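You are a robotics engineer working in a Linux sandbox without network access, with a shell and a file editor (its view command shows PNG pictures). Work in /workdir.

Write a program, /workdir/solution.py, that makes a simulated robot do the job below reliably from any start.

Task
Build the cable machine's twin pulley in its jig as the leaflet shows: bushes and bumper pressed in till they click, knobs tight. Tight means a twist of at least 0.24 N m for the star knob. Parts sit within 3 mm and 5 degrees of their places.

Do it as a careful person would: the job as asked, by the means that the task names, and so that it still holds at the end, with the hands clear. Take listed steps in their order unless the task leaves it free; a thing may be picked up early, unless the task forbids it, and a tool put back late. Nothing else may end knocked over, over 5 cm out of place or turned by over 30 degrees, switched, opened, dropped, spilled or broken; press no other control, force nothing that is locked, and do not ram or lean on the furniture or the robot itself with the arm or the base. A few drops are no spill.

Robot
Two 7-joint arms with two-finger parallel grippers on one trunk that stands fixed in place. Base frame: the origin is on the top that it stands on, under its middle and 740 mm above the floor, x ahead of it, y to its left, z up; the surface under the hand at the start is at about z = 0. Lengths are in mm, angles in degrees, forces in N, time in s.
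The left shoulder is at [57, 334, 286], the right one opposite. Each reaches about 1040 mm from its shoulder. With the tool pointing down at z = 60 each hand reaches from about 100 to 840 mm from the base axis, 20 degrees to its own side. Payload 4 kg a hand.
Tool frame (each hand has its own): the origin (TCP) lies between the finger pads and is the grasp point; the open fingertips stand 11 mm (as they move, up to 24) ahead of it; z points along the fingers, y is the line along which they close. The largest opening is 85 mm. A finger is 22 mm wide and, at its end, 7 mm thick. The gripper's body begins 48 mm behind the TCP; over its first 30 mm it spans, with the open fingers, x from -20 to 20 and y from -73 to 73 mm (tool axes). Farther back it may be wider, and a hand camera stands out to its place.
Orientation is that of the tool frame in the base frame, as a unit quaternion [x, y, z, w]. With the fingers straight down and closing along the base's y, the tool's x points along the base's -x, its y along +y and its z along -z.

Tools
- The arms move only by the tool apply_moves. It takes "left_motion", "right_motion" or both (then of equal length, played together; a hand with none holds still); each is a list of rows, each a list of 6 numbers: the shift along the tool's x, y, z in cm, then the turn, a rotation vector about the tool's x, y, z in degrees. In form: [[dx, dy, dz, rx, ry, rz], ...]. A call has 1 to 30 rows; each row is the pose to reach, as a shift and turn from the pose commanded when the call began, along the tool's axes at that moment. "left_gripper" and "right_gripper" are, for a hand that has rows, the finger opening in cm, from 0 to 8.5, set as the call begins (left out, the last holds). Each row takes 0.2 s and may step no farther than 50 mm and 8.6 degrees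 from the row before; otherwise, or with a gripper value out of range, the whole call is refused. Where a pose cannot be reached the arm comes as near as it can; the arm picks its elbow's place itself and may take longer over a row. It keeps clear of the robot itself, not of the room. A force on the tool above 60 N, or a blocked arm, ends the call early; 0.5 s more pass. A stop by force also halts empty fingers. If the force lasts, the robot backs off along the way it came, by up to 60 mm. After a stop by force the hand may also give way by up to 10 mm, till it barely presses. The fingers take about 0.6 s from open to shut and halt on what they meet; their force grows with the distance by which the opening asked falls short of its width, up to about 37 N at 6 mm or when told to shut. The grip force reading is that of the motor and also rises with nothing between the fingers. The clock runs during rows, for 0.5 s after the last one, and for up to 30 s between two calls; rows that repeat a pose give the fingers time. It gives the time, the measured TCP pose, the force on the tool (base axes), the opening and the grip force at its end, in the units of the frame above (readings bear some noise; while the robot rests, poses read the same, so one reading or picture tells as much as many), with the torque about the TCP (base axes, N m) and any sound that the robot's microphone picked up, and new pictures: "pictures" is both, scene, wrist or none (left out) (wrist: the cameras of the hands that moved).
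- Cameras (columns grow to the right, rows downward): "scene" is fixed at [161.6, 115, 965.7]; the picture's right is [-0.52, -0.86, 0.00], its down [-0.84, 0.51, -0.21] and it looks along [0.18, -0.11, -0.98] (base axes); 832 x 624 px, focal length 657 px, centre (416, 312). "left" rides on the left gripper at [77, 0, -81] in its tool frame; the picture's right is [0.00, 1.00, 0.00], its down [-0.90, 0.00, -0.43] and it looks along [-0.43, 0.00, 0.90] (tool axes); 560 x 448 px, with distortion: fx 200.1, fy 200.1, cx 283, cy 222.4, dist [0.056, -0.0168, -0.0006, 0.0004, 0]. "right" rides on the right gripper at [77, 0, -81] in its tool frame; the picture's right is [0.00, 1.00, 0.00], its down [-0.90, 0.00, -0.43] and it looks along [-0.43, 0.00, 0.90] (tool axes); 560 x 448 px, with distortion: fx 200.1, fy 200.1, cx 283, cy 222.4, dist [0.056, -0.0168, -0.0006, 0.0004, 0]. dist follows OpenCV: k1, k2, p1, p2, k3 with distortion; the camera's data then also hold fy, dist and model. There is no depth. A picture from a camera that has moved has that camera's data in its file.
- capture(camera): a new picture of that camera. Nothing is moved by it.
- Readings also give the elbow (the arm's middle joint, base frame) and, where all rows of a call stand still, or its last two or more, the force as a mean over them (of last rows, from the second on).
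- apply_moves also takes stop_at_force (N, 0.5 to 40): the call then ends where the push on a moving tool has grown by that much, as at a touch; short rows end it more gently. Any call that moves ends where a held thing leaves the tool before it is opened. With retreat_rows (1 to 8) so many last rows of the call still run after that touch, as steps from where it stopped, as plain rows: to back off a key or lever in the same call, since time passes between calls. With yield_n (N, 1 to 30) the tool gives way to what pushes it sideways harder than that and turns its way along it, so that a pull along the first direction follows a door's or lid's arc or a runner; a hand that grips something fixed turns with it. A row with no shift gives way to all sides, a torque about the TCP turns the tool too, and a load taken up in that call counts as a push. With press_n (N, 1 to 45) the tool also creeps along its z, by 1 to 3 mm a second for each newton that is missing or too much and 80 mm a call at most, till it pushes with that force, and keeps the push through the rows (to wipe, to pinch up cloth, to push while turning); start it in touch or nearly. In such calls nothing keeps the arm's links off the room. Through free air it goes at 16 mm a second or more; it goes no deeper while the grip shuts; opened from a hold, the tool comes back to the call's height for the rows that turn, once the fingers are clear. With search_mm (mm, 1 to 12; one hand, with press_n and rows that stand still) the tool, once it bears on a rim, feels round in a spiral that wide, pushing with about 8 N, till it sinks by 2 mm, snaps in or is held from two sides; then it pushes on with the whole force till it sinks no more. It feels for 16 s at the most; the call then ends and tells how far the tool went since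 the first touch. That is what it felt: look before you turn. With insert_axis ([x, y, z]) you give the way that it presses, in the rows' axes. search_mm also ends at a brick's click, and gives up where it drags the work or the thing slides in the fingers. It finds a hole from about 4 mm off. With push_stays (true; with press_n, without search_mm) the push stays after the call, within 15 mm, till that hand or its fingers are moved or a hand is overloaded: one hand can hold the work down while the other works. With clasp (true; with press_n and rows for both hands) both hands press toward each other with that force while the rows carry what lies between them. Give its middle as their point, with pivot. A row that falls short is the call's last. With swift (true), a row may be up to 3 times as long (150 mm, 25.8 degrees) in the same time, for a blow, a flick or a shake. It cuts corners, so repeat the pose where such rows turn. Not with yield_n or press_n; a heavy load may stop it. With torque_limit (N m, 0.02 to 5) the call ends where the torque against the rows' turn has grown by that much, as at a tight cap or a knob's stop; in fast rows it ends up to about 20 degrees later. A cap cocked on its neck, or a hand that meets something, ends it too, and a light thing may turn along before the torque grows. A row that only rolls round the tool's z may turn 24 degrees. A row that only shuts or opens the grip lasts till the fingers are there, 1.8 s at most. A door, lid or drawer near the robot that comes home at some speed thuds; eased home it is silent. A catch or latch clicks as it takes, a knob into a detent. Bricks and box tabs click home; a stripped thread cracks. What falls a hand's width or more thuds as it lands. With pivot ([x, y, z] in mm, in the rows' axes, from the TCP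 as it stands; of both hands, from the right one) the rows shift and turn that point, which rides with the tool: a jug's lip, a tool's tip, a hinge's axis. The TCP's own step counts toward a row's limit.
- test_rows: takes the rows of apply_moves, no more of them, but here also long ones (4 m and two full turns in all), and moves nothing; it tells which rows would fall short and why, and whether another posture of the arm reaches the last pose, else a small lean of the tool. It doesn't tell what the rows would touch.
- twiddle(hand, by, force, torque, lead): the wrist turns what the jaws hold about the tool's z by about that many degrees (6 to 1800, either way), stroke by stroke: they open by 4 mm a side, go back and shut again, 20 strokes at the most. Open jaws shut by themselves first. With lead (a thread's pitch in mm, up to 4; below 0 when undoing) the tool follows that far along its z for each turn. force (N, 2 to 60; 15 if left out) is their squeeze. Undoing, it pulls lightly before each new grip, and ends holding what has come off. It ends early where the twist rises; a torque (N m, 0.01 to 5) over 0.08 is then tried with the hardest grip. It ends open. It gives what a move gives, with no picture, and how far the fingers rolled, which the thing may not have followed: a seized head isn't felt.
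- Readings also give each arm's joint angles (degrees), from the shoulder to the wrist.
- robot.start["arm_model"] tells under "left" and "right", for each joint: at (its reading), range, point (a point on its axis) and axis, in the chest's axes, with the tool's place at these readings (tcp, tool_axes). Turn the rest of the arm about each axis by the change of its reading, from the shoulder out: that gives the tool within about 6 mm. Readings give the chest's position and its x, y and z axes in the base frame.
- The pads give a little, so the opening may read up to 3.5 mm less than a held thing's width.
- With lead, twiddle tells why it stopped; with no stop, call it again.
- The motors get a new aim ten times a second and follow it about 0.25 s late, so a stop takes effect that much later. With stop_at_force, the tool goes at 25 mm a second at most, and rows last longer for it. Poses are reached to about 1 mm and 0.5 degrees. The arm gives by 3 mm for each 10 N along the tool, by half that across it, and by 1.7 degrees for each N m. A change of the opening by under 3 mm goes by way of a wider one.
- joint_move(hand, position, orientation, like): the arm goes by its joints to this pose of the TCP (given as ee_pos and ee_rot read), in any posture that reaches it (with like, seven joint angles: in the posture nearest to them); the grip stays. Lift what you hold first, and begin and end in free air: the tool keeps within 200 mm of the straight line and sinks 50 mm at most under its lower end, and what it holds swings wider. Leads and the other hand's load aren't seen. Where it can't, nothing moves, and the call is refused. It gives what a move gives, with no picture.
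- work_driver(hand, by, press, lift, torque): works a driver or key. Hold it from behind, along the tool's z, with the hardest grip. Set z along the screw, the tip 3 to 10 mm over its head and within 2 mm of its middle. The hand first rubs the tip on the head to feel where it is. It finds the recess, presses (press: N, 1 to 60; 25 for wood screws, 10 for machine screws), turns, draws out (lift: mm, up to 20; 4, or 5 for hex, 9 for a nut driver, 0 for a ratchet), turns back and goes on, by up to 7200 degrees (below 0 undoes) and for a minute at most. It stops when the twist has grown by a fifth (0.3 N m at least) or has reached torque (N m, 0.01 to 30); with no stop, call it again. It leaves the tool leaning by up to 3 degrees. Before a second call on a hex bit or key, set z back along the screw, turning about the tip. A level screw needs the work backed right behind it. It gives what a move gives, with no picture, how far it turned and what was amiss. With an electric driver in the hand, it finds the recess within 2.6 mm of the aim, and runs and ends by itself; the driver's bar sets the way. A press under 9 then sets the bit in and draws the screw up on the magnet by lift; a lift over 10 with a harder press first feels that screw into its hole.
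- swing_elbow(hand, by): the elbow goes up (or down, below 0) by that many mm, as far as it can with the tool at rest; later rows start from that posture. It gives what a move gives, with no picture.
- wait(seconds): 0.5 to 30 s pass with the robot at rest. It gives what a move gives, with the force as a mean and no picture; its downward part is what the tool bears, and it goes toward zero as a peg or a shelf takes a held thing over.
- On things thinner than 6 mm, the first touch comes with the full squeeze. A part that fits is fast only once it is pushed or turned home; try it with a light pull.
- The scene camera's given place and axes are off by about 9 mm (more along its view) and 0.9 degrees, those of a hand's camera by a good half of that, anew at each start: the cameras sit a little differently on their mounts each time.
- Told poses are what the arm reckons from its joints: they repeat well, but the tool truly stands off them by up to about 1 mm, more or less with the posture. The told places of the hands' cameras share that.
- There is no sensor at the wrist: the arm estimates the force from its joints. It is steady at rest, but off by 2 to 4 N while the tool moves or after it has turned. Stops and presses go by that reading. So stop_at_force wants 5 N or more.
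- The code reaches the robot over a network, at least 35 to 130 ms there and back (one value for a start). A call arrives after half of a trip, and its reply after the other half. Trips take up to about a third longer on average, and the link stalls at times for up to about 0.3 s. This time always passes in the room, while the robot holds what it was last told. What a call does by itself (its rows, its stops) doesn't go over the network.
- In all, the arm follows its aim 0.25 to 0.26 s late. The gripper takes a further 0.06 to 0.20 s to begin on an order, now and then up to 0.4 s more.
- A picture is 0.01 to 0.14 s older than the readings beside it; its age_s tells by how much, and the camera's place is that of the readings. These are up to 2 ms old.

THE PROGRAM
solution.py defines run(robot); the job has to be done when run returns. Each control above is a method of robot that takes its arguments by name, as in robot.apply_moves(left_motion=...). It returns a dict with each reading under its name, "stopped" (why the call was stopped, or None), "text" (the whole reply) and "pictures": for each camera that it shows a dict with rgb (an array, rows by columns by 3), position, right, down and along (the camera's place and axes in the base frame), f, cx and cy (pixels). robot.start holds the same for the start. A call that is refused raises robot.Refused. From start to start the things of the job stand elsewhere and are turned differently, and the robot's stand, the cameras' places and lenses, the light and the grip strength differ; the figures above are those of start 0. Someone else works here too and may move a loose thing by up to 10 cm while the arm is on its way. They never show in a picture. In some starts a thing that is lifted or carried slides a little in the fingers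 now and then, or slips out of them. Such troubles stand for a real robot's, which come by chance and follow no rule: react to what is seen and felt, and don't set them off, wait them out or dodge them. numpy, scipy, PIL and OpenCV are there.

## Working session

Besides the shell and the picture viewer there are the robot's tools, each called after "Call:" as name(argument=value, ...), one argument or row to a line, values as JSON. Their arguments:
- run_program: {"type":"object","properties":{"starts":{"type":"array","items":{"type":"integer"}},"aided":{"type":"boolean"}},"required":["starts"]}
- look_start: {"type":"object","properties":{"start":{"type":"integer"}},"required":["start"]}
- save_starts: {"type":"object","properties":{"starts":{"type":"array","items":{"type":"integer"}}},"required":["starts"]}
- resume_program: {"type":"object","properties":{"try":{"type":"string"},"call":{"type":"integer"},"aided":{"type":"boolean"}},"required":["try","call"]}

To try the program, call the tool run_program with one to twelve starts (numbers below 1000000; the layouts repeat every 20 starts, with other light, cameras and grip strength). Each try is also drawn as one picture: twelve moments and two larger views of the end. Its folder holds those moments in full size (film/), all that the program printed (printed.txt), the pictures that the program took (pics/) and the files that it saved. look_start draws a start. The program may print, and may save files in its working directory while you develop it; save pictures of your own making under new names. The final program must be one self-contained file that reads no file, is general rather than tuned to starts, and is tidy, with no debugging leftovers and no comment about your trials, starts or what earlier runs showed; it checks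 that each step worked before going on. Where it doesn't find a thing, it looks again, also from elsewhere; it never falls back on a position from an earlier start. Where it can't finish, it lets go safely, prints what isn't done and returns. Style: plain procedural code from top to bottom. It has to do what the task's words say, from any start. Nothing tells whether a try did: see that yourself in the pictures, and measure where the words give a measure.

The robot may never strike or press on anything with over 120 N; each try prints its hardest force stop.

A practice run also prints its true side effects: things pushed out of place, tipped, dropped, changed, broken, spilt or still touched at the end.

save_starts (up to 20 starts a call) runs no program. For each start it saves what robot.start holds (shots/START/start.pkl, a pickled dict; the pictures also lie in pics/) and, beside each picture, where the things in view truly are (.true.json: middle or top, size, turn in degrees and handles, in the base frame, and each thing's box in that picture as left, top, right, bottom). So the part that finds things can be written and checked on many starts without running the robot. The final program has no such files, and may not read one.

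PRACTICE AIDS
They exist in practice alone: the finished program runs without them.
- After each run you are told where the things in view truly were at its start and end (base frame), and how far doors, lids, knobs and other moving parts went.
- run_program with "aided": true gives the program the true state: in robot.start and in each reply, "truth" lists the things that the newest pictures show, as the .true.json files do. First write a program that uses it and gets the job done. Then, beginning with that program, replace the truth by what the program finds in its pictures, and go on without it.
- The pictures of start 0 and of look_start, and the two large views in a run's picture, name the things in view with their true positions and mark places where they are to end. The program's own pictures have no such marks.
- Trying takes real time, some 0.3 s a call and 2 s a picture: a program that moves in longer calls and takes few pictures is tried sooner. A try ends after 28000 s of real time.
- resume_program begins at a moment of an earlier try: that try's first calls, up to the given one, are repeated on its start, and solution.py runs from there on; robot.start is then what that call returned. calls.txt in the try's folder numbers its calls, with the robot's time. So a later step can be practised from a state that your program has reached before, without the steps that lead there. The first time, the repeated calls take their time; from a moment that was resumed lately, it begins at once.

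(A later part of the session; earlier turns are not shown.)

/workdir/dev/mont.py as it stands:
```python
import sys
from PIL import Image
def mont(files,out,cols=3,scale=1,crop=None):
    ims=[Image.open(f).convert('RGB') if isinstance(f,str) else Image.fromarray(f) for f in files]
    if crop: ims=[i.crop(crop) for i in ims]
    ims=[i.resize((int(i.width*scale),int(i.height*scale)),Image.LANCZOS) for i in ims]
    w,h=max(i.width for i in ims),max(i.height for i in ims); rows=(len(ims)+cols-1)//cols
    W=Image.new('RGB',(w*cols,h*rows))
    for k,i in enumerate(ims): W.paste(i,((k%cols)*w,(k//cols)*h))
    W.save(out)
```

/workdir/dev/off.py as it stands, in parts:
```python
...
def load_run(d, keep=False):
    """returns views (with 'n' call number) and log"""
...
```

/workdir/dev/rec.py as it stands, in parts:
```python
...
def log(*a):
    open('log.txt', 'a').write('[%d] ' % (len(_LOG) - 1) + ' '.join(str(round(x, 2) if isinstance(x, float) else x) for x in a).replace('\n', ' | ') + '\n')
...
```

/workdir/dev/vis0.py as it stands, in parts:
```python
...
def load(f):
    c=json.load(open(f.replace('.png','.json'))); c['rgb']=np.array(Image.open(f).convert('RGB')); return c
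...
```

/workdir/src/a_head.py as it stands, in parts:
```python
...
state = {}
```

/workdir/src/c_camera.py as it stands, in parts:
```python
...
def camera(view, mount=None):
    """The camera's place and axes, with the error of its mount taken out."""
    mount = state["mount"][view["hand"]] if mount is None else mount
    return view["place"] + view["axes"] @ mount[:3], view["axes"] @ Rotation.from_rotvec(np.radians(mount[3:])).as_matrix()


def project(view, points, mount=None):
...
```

```bash
cd /workdir && cat src/c_camera.py src/d_plates.py src/e_parts.py; cat dev/off.py
```

```text
# ---------------------------------------------------------------- pictures

def as_view(hand, picture):
    """A hand camera's picture, scaled so that the bench is a grey of 1, with the gripper masked out."""
    told = Rotation.from_matrix(np.array([picture["right"], picture["down"], picture["along"]], float).T).as_matrix()
    image = picture["rgb"].astype(np.float32)
    view = {"hand": hand, "place": np.array(picture["position"], float), "axes": told,
            "focal": np.array([picture["f"], picture.get("fy", picture["f"])]),
            "middle": np.array([picture["cx"], picture["cy"]]), "distortion": picture.get("dist", [0] * 5),
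            "image": image / np.median(image[:250:3, ::3].reshape(-1, 3), axis=0).astype(np.float32),
            "clear": np.ones(image.shape[:2], np.uint8)}
    view["tool_axes"] = tool(hand)[1]
    view["tool_place"] = view["place"] - view["tool_axes"] @ CAMERA_MOUNT
    half, tip = reading(hand, "opening") / 2, tip_reach(reading(hand, "opening"))
    for side in (-1, 1):
        finger = [[x, side * (half + y), tip + z] for x in (-11, 11) for y in (0, 8) for z in (0, -60)]
        link = [[x, side * y, z] for x in (-14, 14) for y, z in ((half + 2, tip - 38), (half + 30, tip - 34), (80, -62), (5, -62))]
        for shape in (finger, link):
            hide(view, view["tool_place"] + np.array(shape) @ view["tool_axes"].T, 9)
    view["clear"][395:] = 0
    return view


def look(hand):
    return as_view(hand, call("capture", camera=hand)["pictures"][hand])


def camera(view, mount=None):
    """The camera's place and axes, with the error of its mount taken out."""
    mount = state["mount"][view["hand"]] if mount is None else mount
    return view["place"] + view["axes"] @ mount[:3], view["axes"] @ Rotation.from_rotvec(np.radians(mount[3:])).as_matrix()


def project(view, points, mount=None):
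    place, axes = camera(view, mount)
    seen = (np.asarray(points, float) - place) @ axes
    x, y = (np.clip(seen[..., i] / np.maximum(seen[..., 2], 1e-3), -1.7, 1.7) for i in (0, 1))
    k1, k2, p1, p2, k3 = view["distortion"]
    r2 = np.minimum(x * x + y * y, 3.5)
    gain = 1 + r2 * (k1 + r2 * (k2 + r2 * k3))
    bent = [x * gain + 2 * p1 * x * y + p2 * (r2 + 2 * x * x), y * gain + p1 * (r2 + 2 * y * y) + 2 * p2 * x * y]
    return np.stack(bent, -1) * view["focal"] + view["middle"]


def hide(view, points, margin):
    """Masks out what a convex thing with these corners covers."""
    hull = cv2.convexHull(project(view, points).astype(np.int32))
    cv2.fillConvexPoly(view["clear"], hull, 0)
    cv2.polylines(view["clear"], [hull], True, 0, 2 * margin)


def sample(view, pixels):
    """The colours at a two-dimensional array of pixels, and whether each is in clear sight."""
    pixels = pixels.astype(np.float32)
    colours = cv2.remap(view["image"], pixels, None, cv2.INTER_CUBIC, borderMode=cv2.BORDER_REPLICATE)
    return colours, cv2.remap(view["clear"], pixels, None, cv2.INTER_NEAREST) > 0


def grid(middle, half, step):
    """Points of a level patch; the first index runs along x, the second along y."""
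    half = np.broadcast_to(half, 2)
    xs, ys = (middle[i] + step * np.arange(-int(half[i] / step), int(half[i] / step) + 1) for i in (0, 1))
    return np.stack(np.meshgrid(xs, ys, indexing="ij"), -1)


def at_height(points, z):
    points = np.asarray(points, float)[..., :2]
    return np.concatenate([points, np.broadcast_to(z, points.shape[:-1])[..., None]], -1)


def from_above(view, patch, z):
    """The picture as seen from straight above on a level patch at this height."""
    return sample(view, project(view, at_height(patch, z)))


def tint(colours, name):
    """How surely, from 0 to 1, the colours are of the named kind."""
    red, green, blue = (np.maximum(colours[..., i], 0) for i in range(3))
    top = np.maximum(np.maximum(red, green), blue) + 0.12
    if name == "dark":
        return np.clip((0.85 - top) / 0.3, 0, 1)
    if name == "grey":
        return np.clip((0.3 - (top - 0.12 - np.minimum(np.minimum(red, green), blue)) / top) / 0.15, 0, 1) * np.clip((top - 0.4) / 0.2, 0, 1)
    margin = {"red": np.minimum(red - green - 0.15 * top, 0.3 * top + 2 * (blue - green)),
              "blue": blue - np.maximum(red, green) - 0.05 * top,
              "brass": np.minimum(1.5 * (green - blue), 1.5 * (red - green)),
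              "lime": np.minimum(green - blue - 0.2 * top, 0.45 * top + 2 * (green - red))}[name]
    return np.clip(margin / top / 0.25, 0, 1)


# ---------------------------------------------------------------- the frame and the cover
# A plate's place is [x, y, heading]; its long side runs along the heading.

def on_plate(plate, along, across=0.0):
    cos, sin = np.cos(np.radians(plate[2])), np.sin(np.radians(plate[2]))
    return np.stack([plate[0] + along * cos - across * sin, plate[1] + along * sin + across * cos], -1)


def plate_coordinates(plate, points):
    return (np.asarray(points, float)[..., :2] - plate[:2]) @ about_z(plate[2])[:2, :2]


def spot_plate(views, name, z):
    """Roughly where a dark (frame) or lime (cover) oblong lies, or None."""
    patch = grid((400, 0), (400, 560), 4.0)
    total, count = 0.0, 0.0
    for view in views:
        colours, clear = from_above(view, patch, z)
        total, count = total + (2 * tint(colours, "dark" if name == "frame" else "lime") - 1) * clear, count + clear
    evidence = (total / np.maximum(count, 1)).astype(np.float32)
    best, found = 0.5, None
    for heading in range(0, 180, 3):
        along, across = np.abs(np.moveaxis(plate_coordinates(np.array([0, 0, heading]), grid((0, 0), 130, 4.0)), -1, 0))
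        inside = (along < PLATE[0] / 2) & (across < PLATE[1] / 2)
        border = (along < PLATE[0] / 2 + 18) & (across < PLATE[1] / 2 + 18) & ~inside
        score = cv2.filter2D(evidence, -1, (inside / inside.sum() - border / border.sum()).astype(np.float32) / 2)
        if score.max() > best:
            best, found = score.max(), np.r_[patch[np.unravel_index(score.argmax(), score.shape)], heading]
    return found


def plate_outline(name):
    """Points on a plate's outline and holes, with the way out of the plate, as along and across."""
    length, width = PLATE
    along, across = np.linspace(-0.47, 0.47, 40) * length, np.linspace(-0.4, 0.4, 12) * width
    outline = [[s, side * width / 2, 0, side] for side in (-1, 1) for s in along]
    outline += [[side * length / 2, t, side, 0] for side in (-1, 1) for t in across]
    if name == "cover":
        ways = [(np.cos(angle), np.sin(angle)) for angle in np.arange(10) * np.pi / 5]
        outline += [[s + radius * c, radius * d, -c, -d] for s, radius in COVER_HOLES.items() for c, d in ways]
    return np.array(outline, float)


def find_edges(view, name, plate, heights, reach):
    """Where the picture shows the plate's edges, within reach (mm) of where they are expected."""
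    outline = plate_outline(name)
    points = on_plate(plate, outline[:, 0], outline[:, 1])
    ways = on_plate(np.r_[0, 0, plate[2]], outline[:, 2], outline[:, 3])
    facing = ((camera(view)[0][:2] - points) * ways).sum(1) > 0
    hole = np.abs(outline[:, 0]) / PLATE[0] + np.abs(outline[:, 1]) / PLATE[1] < 0.49
    behind_lugs = (np.abs(outline[:, 0]) > 58) & (name == "frame")
    z = np.where(facing, *heights)
    shifts = np.linspace(-1, 1, 61) * (reach + 3)
    line = project(view, at_height(points[:, None] + shifts[:, None] * ways[:, None], z[:, None]))
    colours, clear = sample(view, line)
    level = np.minimum(colours.mean(-1), 1.3) if name == "frame" else 2.0 * (colours[..., 2] - colours[..., :2].mean(-1))
    slope = ndimage.gaussian_filter1d(level, 0.7 / (shifts[1] - shifts[0]), axis=1, order=1, mode="nearest")
    allowed = np.abs(shifts) <= np.where(hole, min(reach, 2.5), reach)[:, None]
    rows, peak = np.arange(len(line)), np.where(allowed, slope, -1).argmax(1)
    weight = np.maximum(slope - 0.6 * slope[rows, peak, None], 0) * (np.abs(shifts - shifts[peak, None]) < 2.5)
    pixels = (line * weight[..., None]).sum(1) / (weight.sum(1)[:, None] + 1e-9)
    tangent = project(view, at_height(points + ways[:, ::-1] * [0.2, -0.2], z)) - line[:, 30]
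    normals = tangent[:, ::-1] * [1, -1] / (np.linalg.norm(tangent, axis=1)[:, None] + 1e-9)
    normals *= np.sign((normals * (line[:, 31] - line[:, 30])).sum(1))[:, None]
    good = clear.all(1) & (slope[rows, peak] / (shifts[1] - shifts[0]) > 0.08) & ~(facing & (hole | behind_lugs))
    good &= ~hole | (reach < 4)
    return outline[good], z[good], pixels[good], normals[good]


def edge_misfit(view, edges, plate, mount, bleed):
    outline, z, pixels, normals = edges
    expected = project(view, at_height(on_plate(plate, outline[:, 0], outline[:, 1]), z), mount)
    return ((expected - pixels) * normals).sum(1) + bleed


def calibrate(hand, views):
    """Fits the camera's mount and the places of both plates to pictures taken from several sides."""
    names = ("frame", "cover")
    guess = np.r_[state["mount"][hand], state["frame"], state["cover"], 0, 0]
    for reach in (14, 8, 4, 2.5, 2):
        state["mount"][hand] = guess[:6]
        edges = [(view, i, find_edges(view, name, guess[6 + 3 * i:9 + 3 * i], PLATE_HEIGHTS[name], reach))
                 for view in views for i, name in enumerate(names)]

        def misfit(x):
            return np.concatenate([edge_misfit(view, found, x[6 + 3 * i:9 + 3 * i], x[:6], x[12 + i])
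                                   for view, i, found in edges] + [x[:6] / [10, 10, 10, 1, 1, 1], x[12:]])

        fit = least_squares(misfit, guess, loss="cauchy", f_scale=max(reach / 6, 0.4))
        guess = fit.x
    state["mount"][hand] = guess[:6]
    state["bleed"][hand] = dict(zip(names, guess[12:]))
    state["frame"], state["cover"] = guess[6:9], guess[9:12]
    return len(fit.fun) > 400 and np.median(np.abs(fit.fun)) < 0.6


def fit_plate(view, name, guess, heights, reaches=(6, 3, 2)):
    """The exact place of a plate that lies near the guess, or None where its edges don't show there."""
    bleed = state["bleed"][view["hand"]][name]
    for reach in reaches:
        edges = find_edges(view, name, guess, heights, reach)
        if len(edges[0]) < 25:
            return None
        fit = least_squares(lambda plate: edge_misfit(view, edges, plate, None, bleed), guess,
                            loss="cauchy", f_scale=max(reach / 6, 0.4))
        guess = fit.x
    return guess if np.median(np.abs(fit.fun)) < 0.8 else None


# ---------------------------------------------------------------- finding the loose parts

def edge_directions(colours, step):
    """Each point's edge as a vector at twice the edge's angle, so that both ways of a step count alike."""
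    image = np.sqrt(np.clip(colours, 0.02, 1.6))
    dx, dy = (ndimage.gaussian_filter(image, (0.6 / step, 0.6 / step, 0), order=order) / step
              for order in ((1, 0, 0), (0, 1, 0)))
    xx, yy, xy = (dx * dx).sum(-1), (dy * dy).sum(-1), (dx * dy).sum(-1)
    size = np.sqrt(xx + yy) + 1e-6
    return np.stack([xx - yy, 2 * xy], -1) / (size * (size + 0.05))[..., None]


def round_mean(field, step, inner, outer):
    """The mean of a field over a ring round each point; of edge directions, how well they follow the ring."""
    x, y = np.moveaxis(grid((0, 0), outer + step, step), -1, 0)
    radius, angle = np.hypot(x, y), np.arctan2(y, x)
    ring = np.clip((outer - radius) / step + 0.5, 0, 1) * np.clip((radius - inner) / step + 0.5 + (inner <= 0), 0, 1)
    ring /= ring.sum()
    if field.ndim == 2:
        return cv2.filter2D(field, -1, ring, borderType=cv2.BORDER_CONSTANT)
    return sum(cv2.filter2D(field[..., i], -1, ring * wave(2 * angle), borderType=cv2.BORDER_CONSTANT)
               for i, wave in enumerate((np.cos, np.sin)))


def level_evidence(views, patch, z, tints):
    """Edges and colours on a level patch, averaged over the views that see each point, the nearer ones more."""
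    step = patch[1, 0, 0] - patch[0, 0, 0]
    sums, total = {name: 0.0 for name in ("edges", *tints)}, 1e-9
    for view in views:
        colours, clear = from_above(view, patch, z)
        offsets = at_height(patch, z) - camera(view)[0]
        weight = (clear * (offsets[..., 2] * 300) ** 2 / (offsets ** 2).sum(-1) ** 2).astype(np.float32)
        total = total + weight
        sums["edges"] = sums["edges"] + edge_directions(colours, step) * weight[..., None]
        for name in tints:
            sums[name] = sums[name] + tint(colours, name) * weight
    return {name: np.asarray(field / (total[..., None] if name == "edges" else total), np.float32) for name, field in sums.items()}


def part_scores(views, kind, patch, lift=0.0):
    """How well the edges and how well the colours speak for such a part standing at each point."""
    part, step = PARTS[kind], patch[1, 0, 0] - patch[0, 0, 0]
    tints = {name for _, _, name in part["zones"]}
    levels = {z: level_evidence(views, patch, z + lift, tints if z == part["height"] else ()) for z in {z for z, _ in part["rings"]}}
    edges = np.mean([round_mean(levels[z]["edges"], step, radius - step / 2, radius + step / 2) for z, radius in part["rings"]], 0)
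    zones = [round_mean(levels[part["height"]][name], step, inner, outer) for inner, outer, name in part["zones"]]
    return edges, zones


def likeness(views, kind, patch, lift=0.0):
    edges, zones = part_scores(views, kind, patch, lift)
    return np.clip(edges, 0, 1) * np.prod([np.clip(zone / 0.7, 0, 1) for zone in zones], 0)


def peaks(score, patch, least):
    tops = np.argwhere((score == ndimage.maximum_filter(score, 9)) & (score > least))
    return sorted(((float(score[i, j]), patch[i, j]) for i, j in tops), key=lambda peak: -peak[0])


def pinpoint(views, kind, near, lift=0.0, reach=5.0):
    """The exact place of a part that stands near this point, and how much it looks like that part."""
    size = max(outer for _, outer, _ in PARTS[kind]["zones"])
    patch = grid(near, reach + size + 4, 0.4)
    score = likeness(views, kind, patch, lift) * (np.linalg.norm(patch - near[:2], axis=-1) <= reach)
    weight = np.maximum(score - 0.85 * score.max(), 0) + 1e-12
    weight *= np.linalg.norm(patch - patch.reshape(-1, 2)[score.argmax()], axis=-1) < 2
    return (patch * weight[..., None]).sum((0, 1)) / weight.sum(), float(score.max())


def on_jig(points, margin=0.0):
    return (np.abs(plate_coordinates(state["frame"], points)) < np.array(JIG) / 2 + margin).all(-1)


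def on_cover(points, margin=0.0):
    return (np.abs(plate_coordinates(state["cover"], points)) < np.array(PLATE) / 2 + margin).all(-1)


def find_parts(views, patch):
    """The parts still wanted that stand on this patch of the bench; each spot goes to the kind that suits it best."""
    spots = [(score, kind, place) for kind in PARTS
             for score, place in peaks(likeness(views, kind, patch), patch, 0.24)
             if not on_jig(place) and not on_cover(place, -6)]
    taken, found = [], []
    for score, kind, place in sorted(spots, key=lambda spot: -spot[0] * (0.85 if "spacer" in spot[1] else 1)):
        if any(np.linalg.norm(place - other) < width / 2 + 5 for other, width in taken):
            continue
        taken.append((place, PARTS[kind]["width"]))
        if sum(part["kind"] == kind for part in found) < state["wanted"].count(kind):
            found.append({"kind": kind, "place": place, "score": score})
    return found
"""offline harness: loads src/*.py, gives views of a run"""
import glob, json, pickle, sys, os
import numpy as np
from PIL import Image
sys.path.insert(0,'/workdir/dev')
from mont import mont
np.set_printoptions(suppress=True,linewidth=200,precision=2)
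for f in sorted(glob.glob('/workdir/src/*.py')): exec(compile(open(f).read(),f,'exec'))
def reset():
    state.update(bleed={},offset={h:np.zeros(3) for h in SIDE}, mount={h:np.zeros(6) for h in SIDE})
def load_run(d, keep=False):
    """returns views (with 'n' call number) and log"""
    if not keep: reset()
    log=pickle.load(open(d+'/log.pkl','rb'))
    files=sorted(f for f in glob.glob(d+'/pics/*.png') if not os.path.basename(f).startswith('000') and 'scene' not in f)
    files.sort(key=lambda f:(int(os.path.basename(f).split('_')[0]),f))
    views=[]; k=0
    for i,(n,kw,r,p) in enumerate(log):
        if 'left_ee_pos' in r: state['reply']=r
        for h in sorted(p):
            if h=='scene': continue
            pic=dict(p[h]); pic['rgb']=np.array(Image.open(files[k]).convert('RGB'))
            v=as_view(h,pic); v['file']=files[k]; v['rgb']=pic['rgb']; v['i']=i; v['truth']=r.get('truth',[]); v['opening']=reading(h,'opening'); k+=1
            views.append(v)
    return views,log
def truth_of(views):
    T={}
    for v in views:
        for t in v['truth']: T[(t['name'],tuple(t['centre']))]=t
    return [T[k] for k in sorted(T)]
def u8(a,g=128): 
    a=np.clip(a*g,0,255).astype(np.uint8)
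    return a if a.ndim==3 else np.dstack([a]*3)
RUNS=['runs/008_start18']+['runs/009_start%d'%i for i in (2,6,7,9,11,12,15)]
def log(*a): print(*a)
```

```bash
cd /workdir && for s in 0 7 10 12 14; do echo "######## $s"; grep -E "moved|LOST|FELL|SKIP|grasp failed|STOPPED|OUT OF REACH|stock" runs/014_start$s/log.txt | cut -c1-420; done
```

```text
######## 0
[38] stock [('bush', [249.0, -68.0], 0.58), ('knob', [303.0, 157.0], 0.54), ('guard', [201.0, -302.0], 0.53), ('bush', [478.0, -245.0], 0.5), ('knob', [165.0, 255.0], 0.5), ('guard', [417.0, 192.0], 0.46), ('short spacer', [282.0, 61.0], 0.54), ('wheel', [274.0, 262.0], 0.44), ('wheel', [288.0, -236.0], 0.44), ('bumper', [232.0, 93.0], 0.41), ('long spacer', [512.0, -135.0], 0.35), ('short spacer', [436.0, -18.0], 0.
[305] moved []
[339] moved []
[373] moved []
[407] moved []
[441] moved []
[475] moved []
[509] moved []
[543] moved []
[577] moved []
[611] moved []
[611] SKIP the knob can't be picked up
######## 7
[38] stock [('bush', [332.0, 88.0], 0.61), ('bush', [252.0, -322.0], 0.6), ('knob', [428.0, -416.0], 0.56), ('guard', [406.0, -340.0], 0.54), ('knob', [464.0, 44.0], 0.53), ('wheel', [147.0, -416.0], 0.5), ('bumper', [304.0, -307.0], 0.44), ('wheel', [424.0, 130.0], 0.39), ('short spacer', [249.0, 161.0], 0.45), ('long spacer', [426.0, -181.0], 0.45), ('guard', [88.0, -11.0], 0.35), ('short spacer', [434.0, -125.0], 
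[328] SKIP no way to reach the guard
######## 10
[38] stock [('bush', [392.0, -348.0], 0.59), ('bush', [242.0, 264.0], 0.56), ('knob', [309.0, 122.0], 0.55), ('knob', [376.0, 246.0], 0.52), ('bumper', [278.0, -126.0], 0.46), ('long spacer', [398.0, -243.0], 0.53), ('wheel', [213.0, -330.0], 0.44), ('guard', [357.0, 114.0], 0.42), ('wheel', [488.0, 174.0], 0.39), ('guard', [246.0, -21.0], 0.39), ('short spacer', [414.0, 129.0], 0.34), ('short spacer', [442.0, -273.0
[360]    STOPPED stopped in row 2 (left hand): the held thing left the tool; the commanded pose is now the measured one
######## 12
[38] stock [('bush', [96.0, 74.0], 0.57), ('guard', [237.0, 221.0], 0.5), ('bush', [158.0, -161.0], 0.5), ('short spacer', [228.0, -200.0], 0.56), ('bumper', [240.0, 173.0], 0.47), ('knob', [222.0, -20.0], 0.46), ('wheel', [128.0, -4.0], 0.46), ('wheel', [322.0, 142.0], 0.45), ('knob', [474.0, -340.0], 0.39), ('guard', [75.0, -238.0], 0.37), ('short spacer', [460.0, 142.0], 0.37), ('long spacer', [380.0, -19.0], 0.34
[191] grasp failed time_s: 281.4 | left_ee_pos: [340.1, 620.1, 364.9] | left_ee_rot: [0.866, -0.499, 0.001, 0.001] | left_ft_force: [1.9, 1.7, 0.6] | left_ft_torque: [-0.24, 0.37, -0.02] | left_opening: 34.3 | left_finger_force: 0.1 | left_joint angles: [-85.1, 20.4, -56.6, 80.3, 16.7, 88.4, 89.5] | left_elbow: [64.0, 472.0, 681.9] | r
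[197] moved [array([101.8,   2.1])]
[197] SKIP no way to reach the bush
######## 14
[38] stock [('knob', [378.0, 150.0], 0.63), ('bush', [447.0, 191.0], 0.61), ('knob', [266.0, -181.0], 0.61), ('guard', [165.0, 177.0], 0.53), ('bush', [480.0, -298.0], 0.53), ('guard', [330.0, -298.0], 0.51), ('short spacer', [267.0, -111.0], 0.52), ('wheel', [258.0, 264.0], 0.43), ('short spacer', [237.0, -60.0], 0.48), ('wheel', [274.0, 36.0], 0.41), ('bumper', [68.0, -156.0], 0.38), ('long spacer', [404.0, 260.0],
[144] LOST bush [ 479.9 -299.   134.4  -89.1   -0.1] time_s: 211.2 | left_ee_pos: [340.0, 619.9, 365.3] | left_ee_rot: [0.865, -0.502, 0.001, 0.0] | left_ft_force: [-0.4, 0.2, 0.2] | left_ft_torque: [-0.18, -0.07, -0.12] | left_opening: 67.7 | left_finger_force: 0.
[146] FELL [([447.0, 190.0, 14.0], 0, [0.0, 28.0]), ([461.0, -256.0, 11.0], 79, [-8.0, 30.0])]
[147]    STOPPED stopped in row 1 (right hand): the held thing left the tool; the commanded pose is now the measured one
[187] SKIP no bush is to be seen
```

```bash
cd /workdir && echo 0; sed -n '/==== knob/,$p' runs/014_start0/log.txt | cut -c1-200 | head -24; echo 10; sed -n '/==== wheel/,$p' runs/014_start10/log.txt | cut -c1-220 | head -70
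```

```text
0
[267] ==== knob -46.0 371.0
[271] plan right [303.  157.5  29.7 -78.6   0. ] 48.0 2
[273] look knob [303.  157.5] [302.9 158.7] 0.86
[280] closed 31.6 [303.2 158.3  30.2 -78.2   0.2] [ 0.4 -0.  30.2] (array([303.5, 158.6]), 0.7450646162033081) ([304.0, 158.0, 9.0], [0.0, 18.0], 1, 141.0)
[284] hover 30.7 [374.3 -35.6 109.9 -90.   -0.2] ([375.0, -36.0, 91.0], [82.0, 101.0], 0, 126.0)
[286]   lower 61.4 None False [-0.5, 0.1, 0.1] 30.7
[288] ==== knob 46.0 402.6
[303] plan right [ 165.   255.    29.7 -102.4    0. ] 48.0 2
[305] look knob [165. 255.] [166.4 256.3] 0.24
[305] moved []
[337] plan right [ 165.   256.5   29.7 -102.4    0. ] 48.0 2
[339] look knob [165.  256.5] [167.  256.6] 0.16
[339] moved []
[371] plan right [ 165.   256.5   29.7 -102.4    0. ] 48.0 2
[373] look knob [165.  256.5] [166.3 256.3] 0.25
[373] moved []
[405] plan right [ 165.   256.5   29.7 -102.4    0. ] 48.0 2
[407] look knob [165.  256.5] [166.5 256.3] 0.18
[407] moved []
[439] plan right [ 165.   255.    29.7 -102.4    0. ] 48.0 2
[441] look knob [165. 255.] [166.7 256.4] 0.2
[441] moved []
[473] plan right [ 165.   256.5   29.7 -102.4    0. ] 48.0 2
[475] look knob [165.  256.5] [166.8 256.4] 0.18
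10
[85] ==== wheel -46.0 137.6
[87] plan left [487.5 174.1  23.8  41.6   0. ] 73.0 2
[89] look wheel [487.5 174.1] [489.1 174.6] 0.57
[96] closed 56.8 [488.5 174.4  24.   41.3   0. ] [-0.6 -0.  24. ] (array([488.4, 174.7]), 0.27939900755882263) ([490.0, 175.0, 10.0], [0.0, 20.0], 0, -60.0)
[100] hover 56.8 [376.  -85.8 102.7  89.8   0.3] ([376.0, -84.0, 89.0], [79.0, 99.0], 0, -11.0)
[104]   lower 19.8 None False [-1.2, 1.5, 3.8] 56.8
[108] after ([376.0, -85.0, 30.0], [20.0, 40.0], 0, -11.0)
[108] ==== wheel 46.0 163.6
[110] plan left [ 213.  -329.9   23.8   89.2    0. ] 73.0 2
[112] look wheel [ 213.  -329.9] [ 213.9 -330.1] 0.64
[119] closed 57.6 [ 214.2 -329.8   23.3   88.9   -0. ] [ 0.2  0.  23.3] (array([ 213.9, -330.1]), 0.2769879400730133) ([214.0, -329.0, 10.0], [0.0, 20.0], 0, -20.0)
[123] hover 57.2 [374.9   7.2 102.5  90.3  -0.1] ([375.0, 7.0, 82.0], [71.0, 93.0], 1, -15.0)
[125]   lower 27.7 stopped in row 15 (left hand): the force on the tool changed by as much as was asked; the commanded pose now lies on the row's line, as far along as the tool got False [0.3, 2.9, 1.8] 57.2
[126]   search 27.3 None False [-3.3 -2.5 -0.4 -1.1  0.1] 56.8
[127]   lower 27.3 stopped in row 2 (left hand): the force on the tool changed by as much as was asked; the commanded pose now lies on the row's line, as far along as the tool got False [1.1, -0.2, 1.0] 56.8
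[128]   search 27.5 None False [ 8.6  2.9  0.2 -0.3 -0.2] 56.8
[129]   lower 27.4 stopped in row 3 (left hand): the force on the tool changed by as much as was asked; the commanded pose now lies on the row's line, as far along as the tool got False [-0.2, -0.5, 0.7] 56.8
[133] after ([380.0, 8.0, 30.0], [20.0, 40.0], 0, -15.0)
[133] ==== bush -46.0 220.6
[137] plan right [ 391.5 -347.9   44.4  -88.4    0. ] 40.0 2
[139] look bush [ 391.5 -347.9] [ 392.3 -348. ] 0.83
[146] closed 24.9 [ 392.3 -348.3   44.2  -88.7   -0. ] [ 0.4 -0.  44.2] (array([ 391.6, -348.1]), 0.39048776030540466) ([392.0, -347.0, 14.0], [0.0, 28.0], 0, -136.0)
[150] hover 24.9 [375.7 -86.5 122.9 -90.    0.1] ([375.0, -85.0, 93.0], [79.0, 107.0], 0, -138.0)
[151]    HEARD heard: snap
[151]   lower 21.0 stopped in row 15 (right hand): the force on the tool changed by as much as was asked; the commanded pose now lies on the row's line, as far along as the tool got True [0.2, -0.7, 2.4] 24.9
[155] after ([376.0, -85.0, 35.0], [21.0, 49.0], 0, -138.0)
[155] ==== bush 46.0 253.2
[157] plan right [241.5 264.1  44.4 -93.1   0. ] 40.0 2
[159] look bush [241.5 264.1] [241.8 262.8] 0.88
[166] closed 24.4 [241.5 262.9  44.7 -92.9   0.3] [-0.3  0.  44.7] (array([240.9, 263. ]), 0.41710010170936584) ([241.0, 264.0, 14.0], [0.0, 28.0], 0, 45.0)
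[170] hover 24.4 [375.    5.  124.2 -90.2  -0.2] ([375.0, 6.0, 94.0], [80.0, 108.0], 1, 48.0)
[174]   lower 39.9 stopped in row 13 (right hand): the force on the tool changed by as much as was asked; the commanded pose now lies on the row's line, as far along as the tool got False [1.7, -1.1, 0.1] 24.0
[175]   search 39.1 None False [ 0.2  0.7 -0.8 -1.1 -0.5] 23.5
[176]   lower 39.1 stopped in row 3 (right hand): the force on the tool changed by as much as was asked; the commanded pose now lies on the row's line, as far along as the tool got False [-0.5, -2.3, 1.9] 23.5
[177]   search 39.4 stopped in row 2 (right hand): it sank and bears again, or is held from two sides; the commanded pose is now the measured one False [-0.5 -2.5  0.3  0.2  1.8] 23.5
[178]   lower 39.3 stopped in row 2 (right hand): the force on the tool changed by as much as was asked; the commanded pose now lies on the row's line, as far along as the tool got False [-1.2, 0.6, -0.2] 23.5
[185]   press 68.2 49.0 time_s: 308.9 | left_ee_pos: [339.8, 620.1, 365.1] | left_ee_rot: [0.865, -0.502, 0.001, 0.001] | left_ft_force: [0.7, 0.8, -0.3] | left_ft_torque: [-0.08, 0. [-2.7, -1.2, 4.1]
[188] after ([376.0, 6.0, 54.0], [39.0, 68.0], 1, 53.0)
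[188] ==== long spacer 0.0 310.6
[190] plan right [ 397.5 -242.9   44.7  -87.     0. ] 31.5 2
[192] look long spacer [ 397.5 -242.9] [ 397.7 -242.3] 0.74
[199] closed 16.1 [ 397.4 -241.9   44.1  -86.7   -0.2] [-0.2  0.  44.1] (array([ 396.2, -243.1]), 0.03702615574002266) ([397.0, -242.0, 20.0], [0.0, 39.0], 0, 147.0)
[203] hover 16.1 [376.  -40.6 117.3 -90.2   0.1] ([376.0, -40.0, 93.0], [73.0, 112.0], 0, 143.0)
[207]   lower 10.2 stopped in row 17 (right hand): the force on the tool changed by as much as was asked; the commanded pose now lies on the row's line, as far along as the tool got False [0.0, -1.8, 0.9] 16.1
[211] after ([375.0, -40.0, 30.0], [10.0, 49.0], 0, 143.0)
[211] ==== guard -91.0 335.9
[213] plan right [246.  -20.9  44.7 -91.1   0. ] 31.5 2
[215] look guard [246.  -20.9] [246.2 -21.2] 0.8
[222] closed 16.1 [246.2 -21.9  44.9 -91.5   0.1] [ 0.7  0.  44.9] (array([245.3, -21.1]), 0.04682106524705887) ([245.0, -20.0, 20.0], [0.0, 39.0], 0, -73.0)
[226] hover 16.1 [ 376.6 -132.3  108.9  -89.8    0.1] ([376.0, -130.0, 84.0], [64.0, 103.0], 0, -71.0)
[230]   lower 10.0 stopped in row 14 (right hand): the force on the tool changed by as much as was asked; the commanded pose now lies on the row's line, as far along as the tool got False [0.4, -0.9, 1.5] 16.1
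[234] after ([376.0, -130.0, 30.0], [10.0, 49.0], 0, -71.0)
[234] ==== guard 91.0 358.5
[236] plan right [357.  114.1  44.7 -29.8   0. ] 31.5 2
[238] look guard [357.  114.1] [357.6 112.5] 0.79
[245] closed 15.2 [357.2 112.2  44.8 -29.8   0. ] [-0.1  0.  44.8] (array([357.6, 111.9]), 0.039953965693712234) ([358.0, 113.0, 20.0], [0.0, 39.0], 0, -174.0)
[249] hover 15.2 [376.2  51.  108.7 -89.8  -0. ] ([376.0, 51.0, 84.0], [64.0, 103.0], 0, 126.0)
[253]   lower 10.0 None False [1.1, 1.6, 2.4] 15.2
[257] after ([375.0, 51.0, 30.0], [10.0, 49.0], 0, 126.0)
[257] ==== cover 0.0 382.7
[261] cover [486.  -40.8  90. ] [486.2 -40.9  89.9]
[261] clearance 31.0
[268] closed 51.9 [486.2 -41.   27.9 -90.3   0.2] [ 0.1 -0.  15.9] [485.8 -41.   89.8]
[272] hover 51.9 [375.7 -40.3  95.5 -89.8  -0.1] ([375.0, -39.0, 82.0], [79.0, 85.0], 0, -90.0)
[276]   lower 67.8 stopped in row 6 (right hand): the force on the tool changed by as much as was asked; the commanded pose now lies on the row's line, as far along as the tool got False [1.2, 0.9, -3.2] 51.9
[277]   search 61.9 None False [ 0.9 -3.2 -5.9 -1.8  0.8] 51.9
[278]   lower 62.0 stopped in row 3 (right hand): the force on the tool changed by as much as was asked; the commanded pose now lies on the row's line, as far along as the tool got False [0.0, 1.0, -1.2] 51.9
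[279]   search 61.8 None False [ 0.   0.5 -0.2  0.6  0.2] 51.9
[280]   lower 61.7 stopped in row 2 (right hand): the force on the tool changed by as much as was asked; the commanded pose now lies on the row's line, as far along as the tool got False [-0.4, 0.4, -2.6] 51.9
[284] after ([376.0, -41.0, 65.0], [48.0, 83.0], 8, -91.0)
```

```bash
cd /workdir && echo 12; sed -n '/==== bush/,/==== long/p' runs/014_start12/log.txt | cut -c1-220 | head -30; ls runs/014_start12 runs/014_start12/pics | head -70 | tr '\n' ' '
```

```text
12
[154] ==== bush -46.0 223.9
[158] plan left [ 157.5 -161.    44.4   87.5    0. ] 40.0 2
[160] look bush [ 157.5 -161. ] [ 157.9 -161. ] 0.81
[167] closed 24.5 [ 157.8 -160.9   43.8   87.6   -0.1] [ 0.1 -0.  43.8] (array([ 156.8, -160.4]), 0.3627305328845978) ([157.0, -160.0, 14.0], [0.0, 28.0], 0, -156.0)
[171] hover 24.5 [ 326.7 -136.6  123.2   90.2   -0.2] ([326.0, -136.0, 93.0], [79.0, 107.0], 0, -153.0)
[175]    HEARD heard: snap
[175]   lower 21.5 stopped in row 15 (left hand): the force on the tool changed by as much as was asked; the commanded pose now lies on the row's line, as far along as the tool got True [3.0, 0.6, -0.2] 24.5
[179] after ([326.0, -136.0, 35.0], [21.0, 49.0], 0, -154.0)
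[179] ==== bush 46.0 258.8
[183] plan right [ 96.   74.5  44.4 -73.5   0. ] 40.0 2
[185] look bush [96.  74.5] [93.8 73.1] 0.8
[191] grasp failed time_s: 281.4 | left_ee_pos: [340.1, 620.1, 364.9] | left_ee_rot: [0.866, -0.499, 0.001, 0.001] | left_ft_force: [1.9, 1.7, 0.6] | left_ft_torque: [-0.24, 0.37, -0.02] | left_opening: 34.3 | left_finge
[195] plan right [ 93.8  73.1  44.4 -73.2   0. ] 40.0 1
[197] look bush [93.8 73.1] [74.6 53.8] 0.0
[197] moved [array([101.8,   2.1])]
[197] SKIP no way to reach the bush
[197] ==== long spacer 0.0 285.9
runs/014_start12: calls.txt film film.png log.pkl log.txt pics printed.txt solution.py state.pkl  runs/014_start12/pics: 000_left.json 000_left.png 000_right.json 000_right.png 000_scene.json 000_scene.png 007_left.json 007_left.png 008_right.json 008_right.png 011_left.json 011_left.png 012_right.json 012_right.png 014_left.json 014_left.png 015_right.json 015_right.png 017_left.json 017_left.png 018_right.json 018_right.png 020_left.json 020_left.png 021_right.json 021_right.png 029_left.json 029_left.png 032_left.json 032_left.png 034_left.json 034_left.png 042_right.json 042_right.png 045_right.json 045_right.png 047_right.json 047_right.png 055_left.json 055_left.png 064_left.json 064_left.png 068_left.json 068_left.png 078_left.json 078_left.png 083_left.json 083_left.png 091_left.json 091_left.png 095_left.json 095_left.png 105_left.json 105_left.png 113_right.json 113_right.png 120_right.json 120_right.png 
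```

```bash
cd /workdir && cat > dev/slides.py <<'EOF'
import re,glob,sys,ast,numpy as np
np.set_printoptions(suppress=True,precision=1)
for d in sorted(sum([glob.glob(a) for a in sys.argv[1:]],[])):
    try: L=open(d+'/log.txt').read().split('\n')
    except: continue
    n=0; kind=None
    for l in L:
        if '====' in l: kind=l.split('==== ')[1].rsplit(' ',2)[0]
        if '] closed' in l:
            v=re.findall(r'\[([^\[\]]*)\]',l); foot=np.array(v[2].split(),float)
        if '] hover' in l:
            v=re.findall(r'\[([^\[\]]*)\]',l); p=np.array(v[1].split(),float)
            t=ast.literal_eval(l[l.index('('):]); n+=1
            dz=t[1][0]-(p[2]-foot[2]); dxy=np.array(t[0][:2])-p[:2]
            if abs(dz)>2 or np.abs(dxy).max()>2.4 or t[2]>2: print(d,l.split()[0],kind,'dz',round(dz,1),dxy,'tilt',t[2],t[1])
        if 'LOST' in l or 'left the tool' in l or 'moved [a' in l or 'grasp failed' in l: print(d,kind,l[:100])
    print(d,n)
EOF
python3 dev/slides.py 'runs/010*' 'runs/014*'
```

```text
runs/010_start1 13
runs/010_start3 13
runs/010_start4 [183] bush dz 0.0 [-2.8  1. ] tilt 1 [78.0, 106.0]
runs/010_start4 [227] long spacer dz 0.1 [-2.6 -0.9] tilt 0 [71.0, 110.0]
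runs/010_start4 [370] bumper dz -0.2 [-2.   0.2] tilt 3 [72.0, 91.0]
runs/010_start4 13
runs/010_start5 12
runs/014_start0 [284] knob dz 2.3 [ 0.7 -0.4] tilt 0 [82.0, 101.0]
runs/014_start0 12
runs/014_start10 [123] wheel dz -8.2 [ 0.1 -0.2] tilt 1 [71.0, 93.0]
runs/014_start10 [299] knob dz -0.2 [-0.9  2.6] tilt 0 [78.0, 96.0]
runs/014_start10 bumper [360]    STOPPED stopped in row 2 (left hand): the held thing left the tool; the commanded pose is n
runs/014_start10 13
runs/014_start11 [133] wheel dz -0.1 [-2.6  1.3] tilt 0 [78.0, 98.0]
runs/014_start11 bush [153] grasp failed time_s: 235.9 | left_ee_pos: [268.6, -196.0, 44.1] | left_ee_rot: [0.708, -0.707,
runs/014_start11 bush [159] moved [array([ 274.9, -249.9])]
runs/014_start11 13
runs/014_start12 bush [191] grasp failed time_s: 281.4 | left_ee_pos: [340.1, 620.1, 364.9] | left_ee_rot: [0.866, -0.499,
runs/014_start12 bush [197] moved [array([101.8,   2.1])]
runs/014_start12 [424] bumper dz -0.1 [0.7 0.5] tilt 3 [70.0, 90.0]
runs/014_start12 12
runs/014_start13 13
runs/014_start14 bush [144] LOST bush [ 479.9 -299.   134.4  -89.1   -0.1] time_s: 211.2 | left_ee_pos: [340.0, 619.9, 365
runs/014_start14 bush [147]    STOPPED stopped in row 1 (right hand): the held thing left the tool; the commanded pose is 
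runs/014_start14 12
runs/014_start15 13
runs/014_start16 [216] guard dz -0.1 [-0.5 -3.2] tilt 0 [63.0, 102.0]
runs/014_start16 13
runs/014_start2 13
runs/014_start6 short spacer [68] grasp failed time_s: 114.2 | left_ee_pos: [340.3, 619.7, 364.4] | left_ee_rot: [0.866, -0.501, 
runs/014_start6 short spacer [74] moved [array([116.5,  38.7])]
runs/014_start6 13
runs/014_start7 12
runs/014_start8 13
```

```bash
cd /workdir && python3 - <<'EOF'
exec(open('dev/off.py').read())
ims=[]
for d,ns in (('runs/014_start0',[305]),('runs/014_start12',[185,197]),('runs/014_start10',[96,100,119,123])):
    V,L=load_run(d)
    for v in V:
        if v['i'] in ns or v['i']+1 in ns or v['i']-1 in ns: print(d,v['i'],v['file']); ims.append(v['rgb'])
print(len(ims))
import inspect; print(inspect.getsource(mont))
Image.fromarray(np.vstack([np.hstack(ims[0:3]),np.hstack(ims[4:7])])).save('v/a.png')
EOF
```

```text
runs/014_start0 305 runs/014_start0/pics/342_right.png
runs/014_start12 185 runs/014_start12/pics/215_right.png
runs/014_start12 197 runs/014_start12/pics/228_right.png
runs/014_start10 96 runs/014_start10/pics/116_left.png
runs/014_start10 100 runs/014_start10/pics/121_left.png
runs/014_start10 119 runs/014_start10/pics/142_left.png
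runs/014_start10 123 runs/014_start10/pics/147_left.png
7
def mont(files,out,cols=3,scale=1,crop=None):
    ims=[Image.open(f).convert('RGB') if isinstance(f,str) else Image.fromarray(f) for f in files]
    if crop: ims=[i.crop(crop) for i in ims]
    ims=[i.resize((int(i.width*scale),int(i.height*scale)),Image.LANCZOS) for i in ims]
    w,h=max(i.width for i in ims),max(i.height for i in ims); rows=(len(ims)+cols-1)//cols
    W=Image.new('RGB',(w*cols,h*rows))
    for k,i in enumerate(ims): W.paste(i,((k%cols)*w,(k//cols)*h))
    W.save(out)
```

View /workdir/v/a.png

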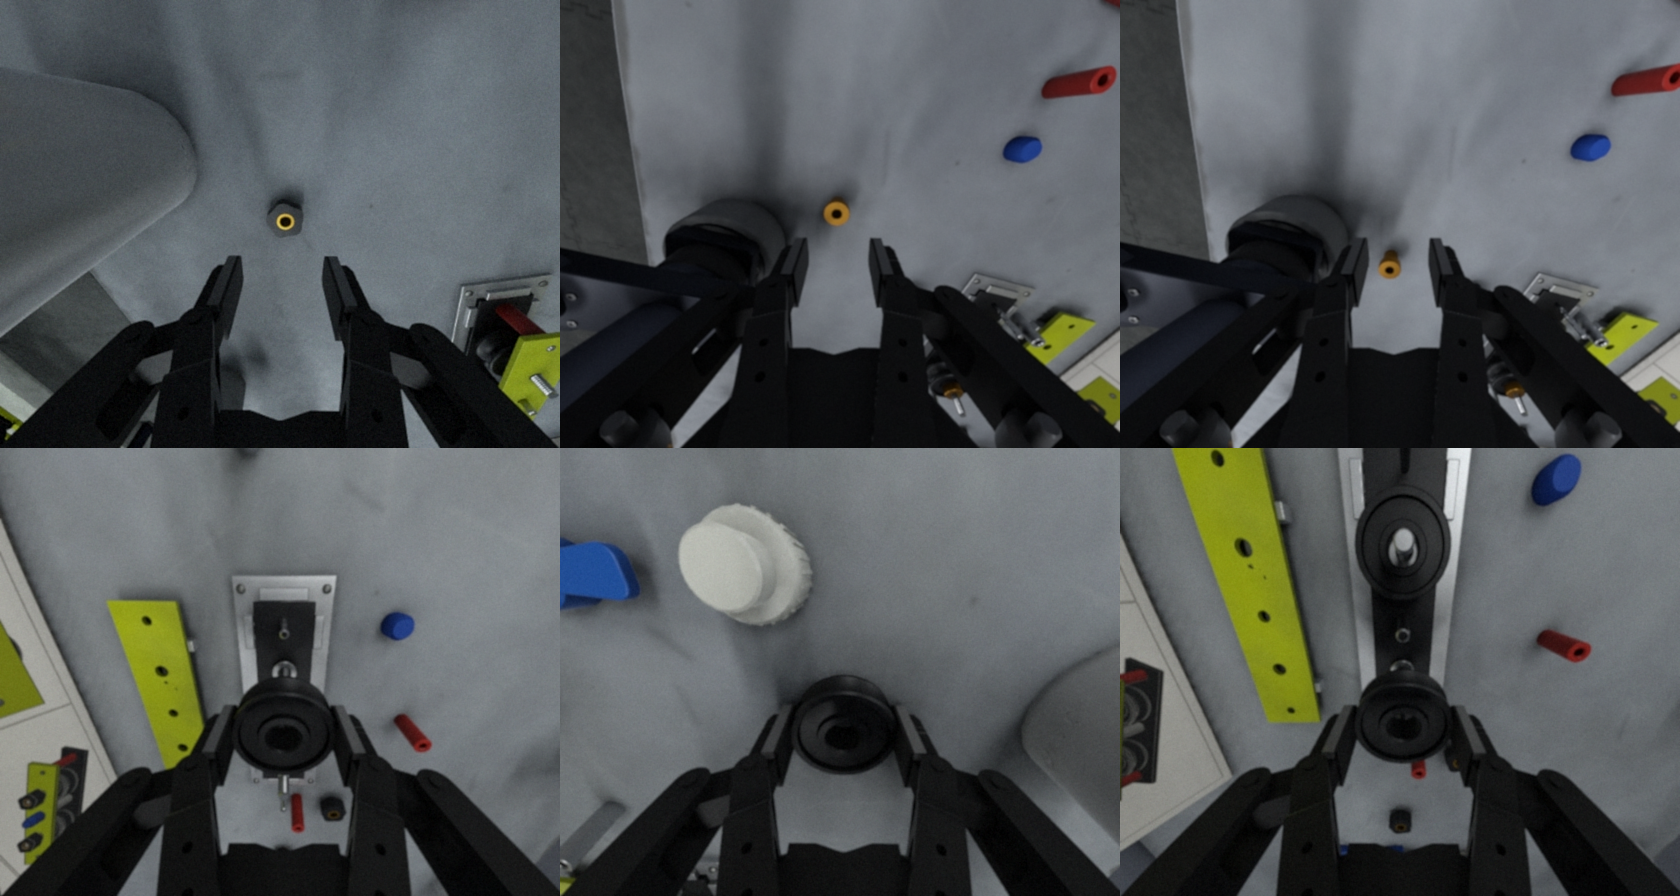

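```bash
cd /workdir && python3 - <<'EOF'
exec(open('dev/off.py').read())
ims=[]
import pickle
for d in ('runs/014_start7','runs/014_start12','runs/014_start6'):
    V,L=load_run(d); S=pickle.load(open(d+'/state.pkl','rb')); state['mount']=S['mount']
    c=[]
    for v in V:
        p=project(v,np.array([[60,0,40.]]))[0]; dist=np.linalg.norm(camera(v)[0]-[60,0,40])
        if 60<p[0]<500 and 60<p[1]<330: c.append((dist,v,p))
    for dist,v,p in sorted(c,key=lambda c:c[0])[:3]:
        print(d,v['i'],camera(v)[0],dist)
        im=np.clip((v['rgb']/255.)**0.6*255,0,255).astype(np.uint8)
        im=cv2.resize(im,None,fx=2,fy=2,interpolation=cv2.INTER_CUBIC)
        x,y=(p*2).astype(int); im=cv2.copyMakeBorder(im,300,300,300,300,0)
        ims.append(im[y+300-200:y+300+200,x+300-250:x+300+250])
mont(ims,'v/a.png',3)
EOF
```

```text
runs/014_start7 9 [235.91 -16.34 327.86] 337.7522931044006
runs/014_start7 18 [236.71 173.16 327.28] 379.130148034938
runs/014_start12 92 [212.05  38.79 160.63] 197.92704595635576
runs/014_start12 197 [ 73.7  144.78 202.07] 217.75198693560375
runs/014_start12 185 [ 77.78 148.22 203.56] 221.43997696608804
runs/014_start6 87 [230.64  47.92  74.75] 180.61606896570888
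runs/014_start6 99 [189.22 -47.39 183.33] 198.71260724154104
runs/014_start6 80 [229.9   47.78 144.71] 205.21441466288582
```

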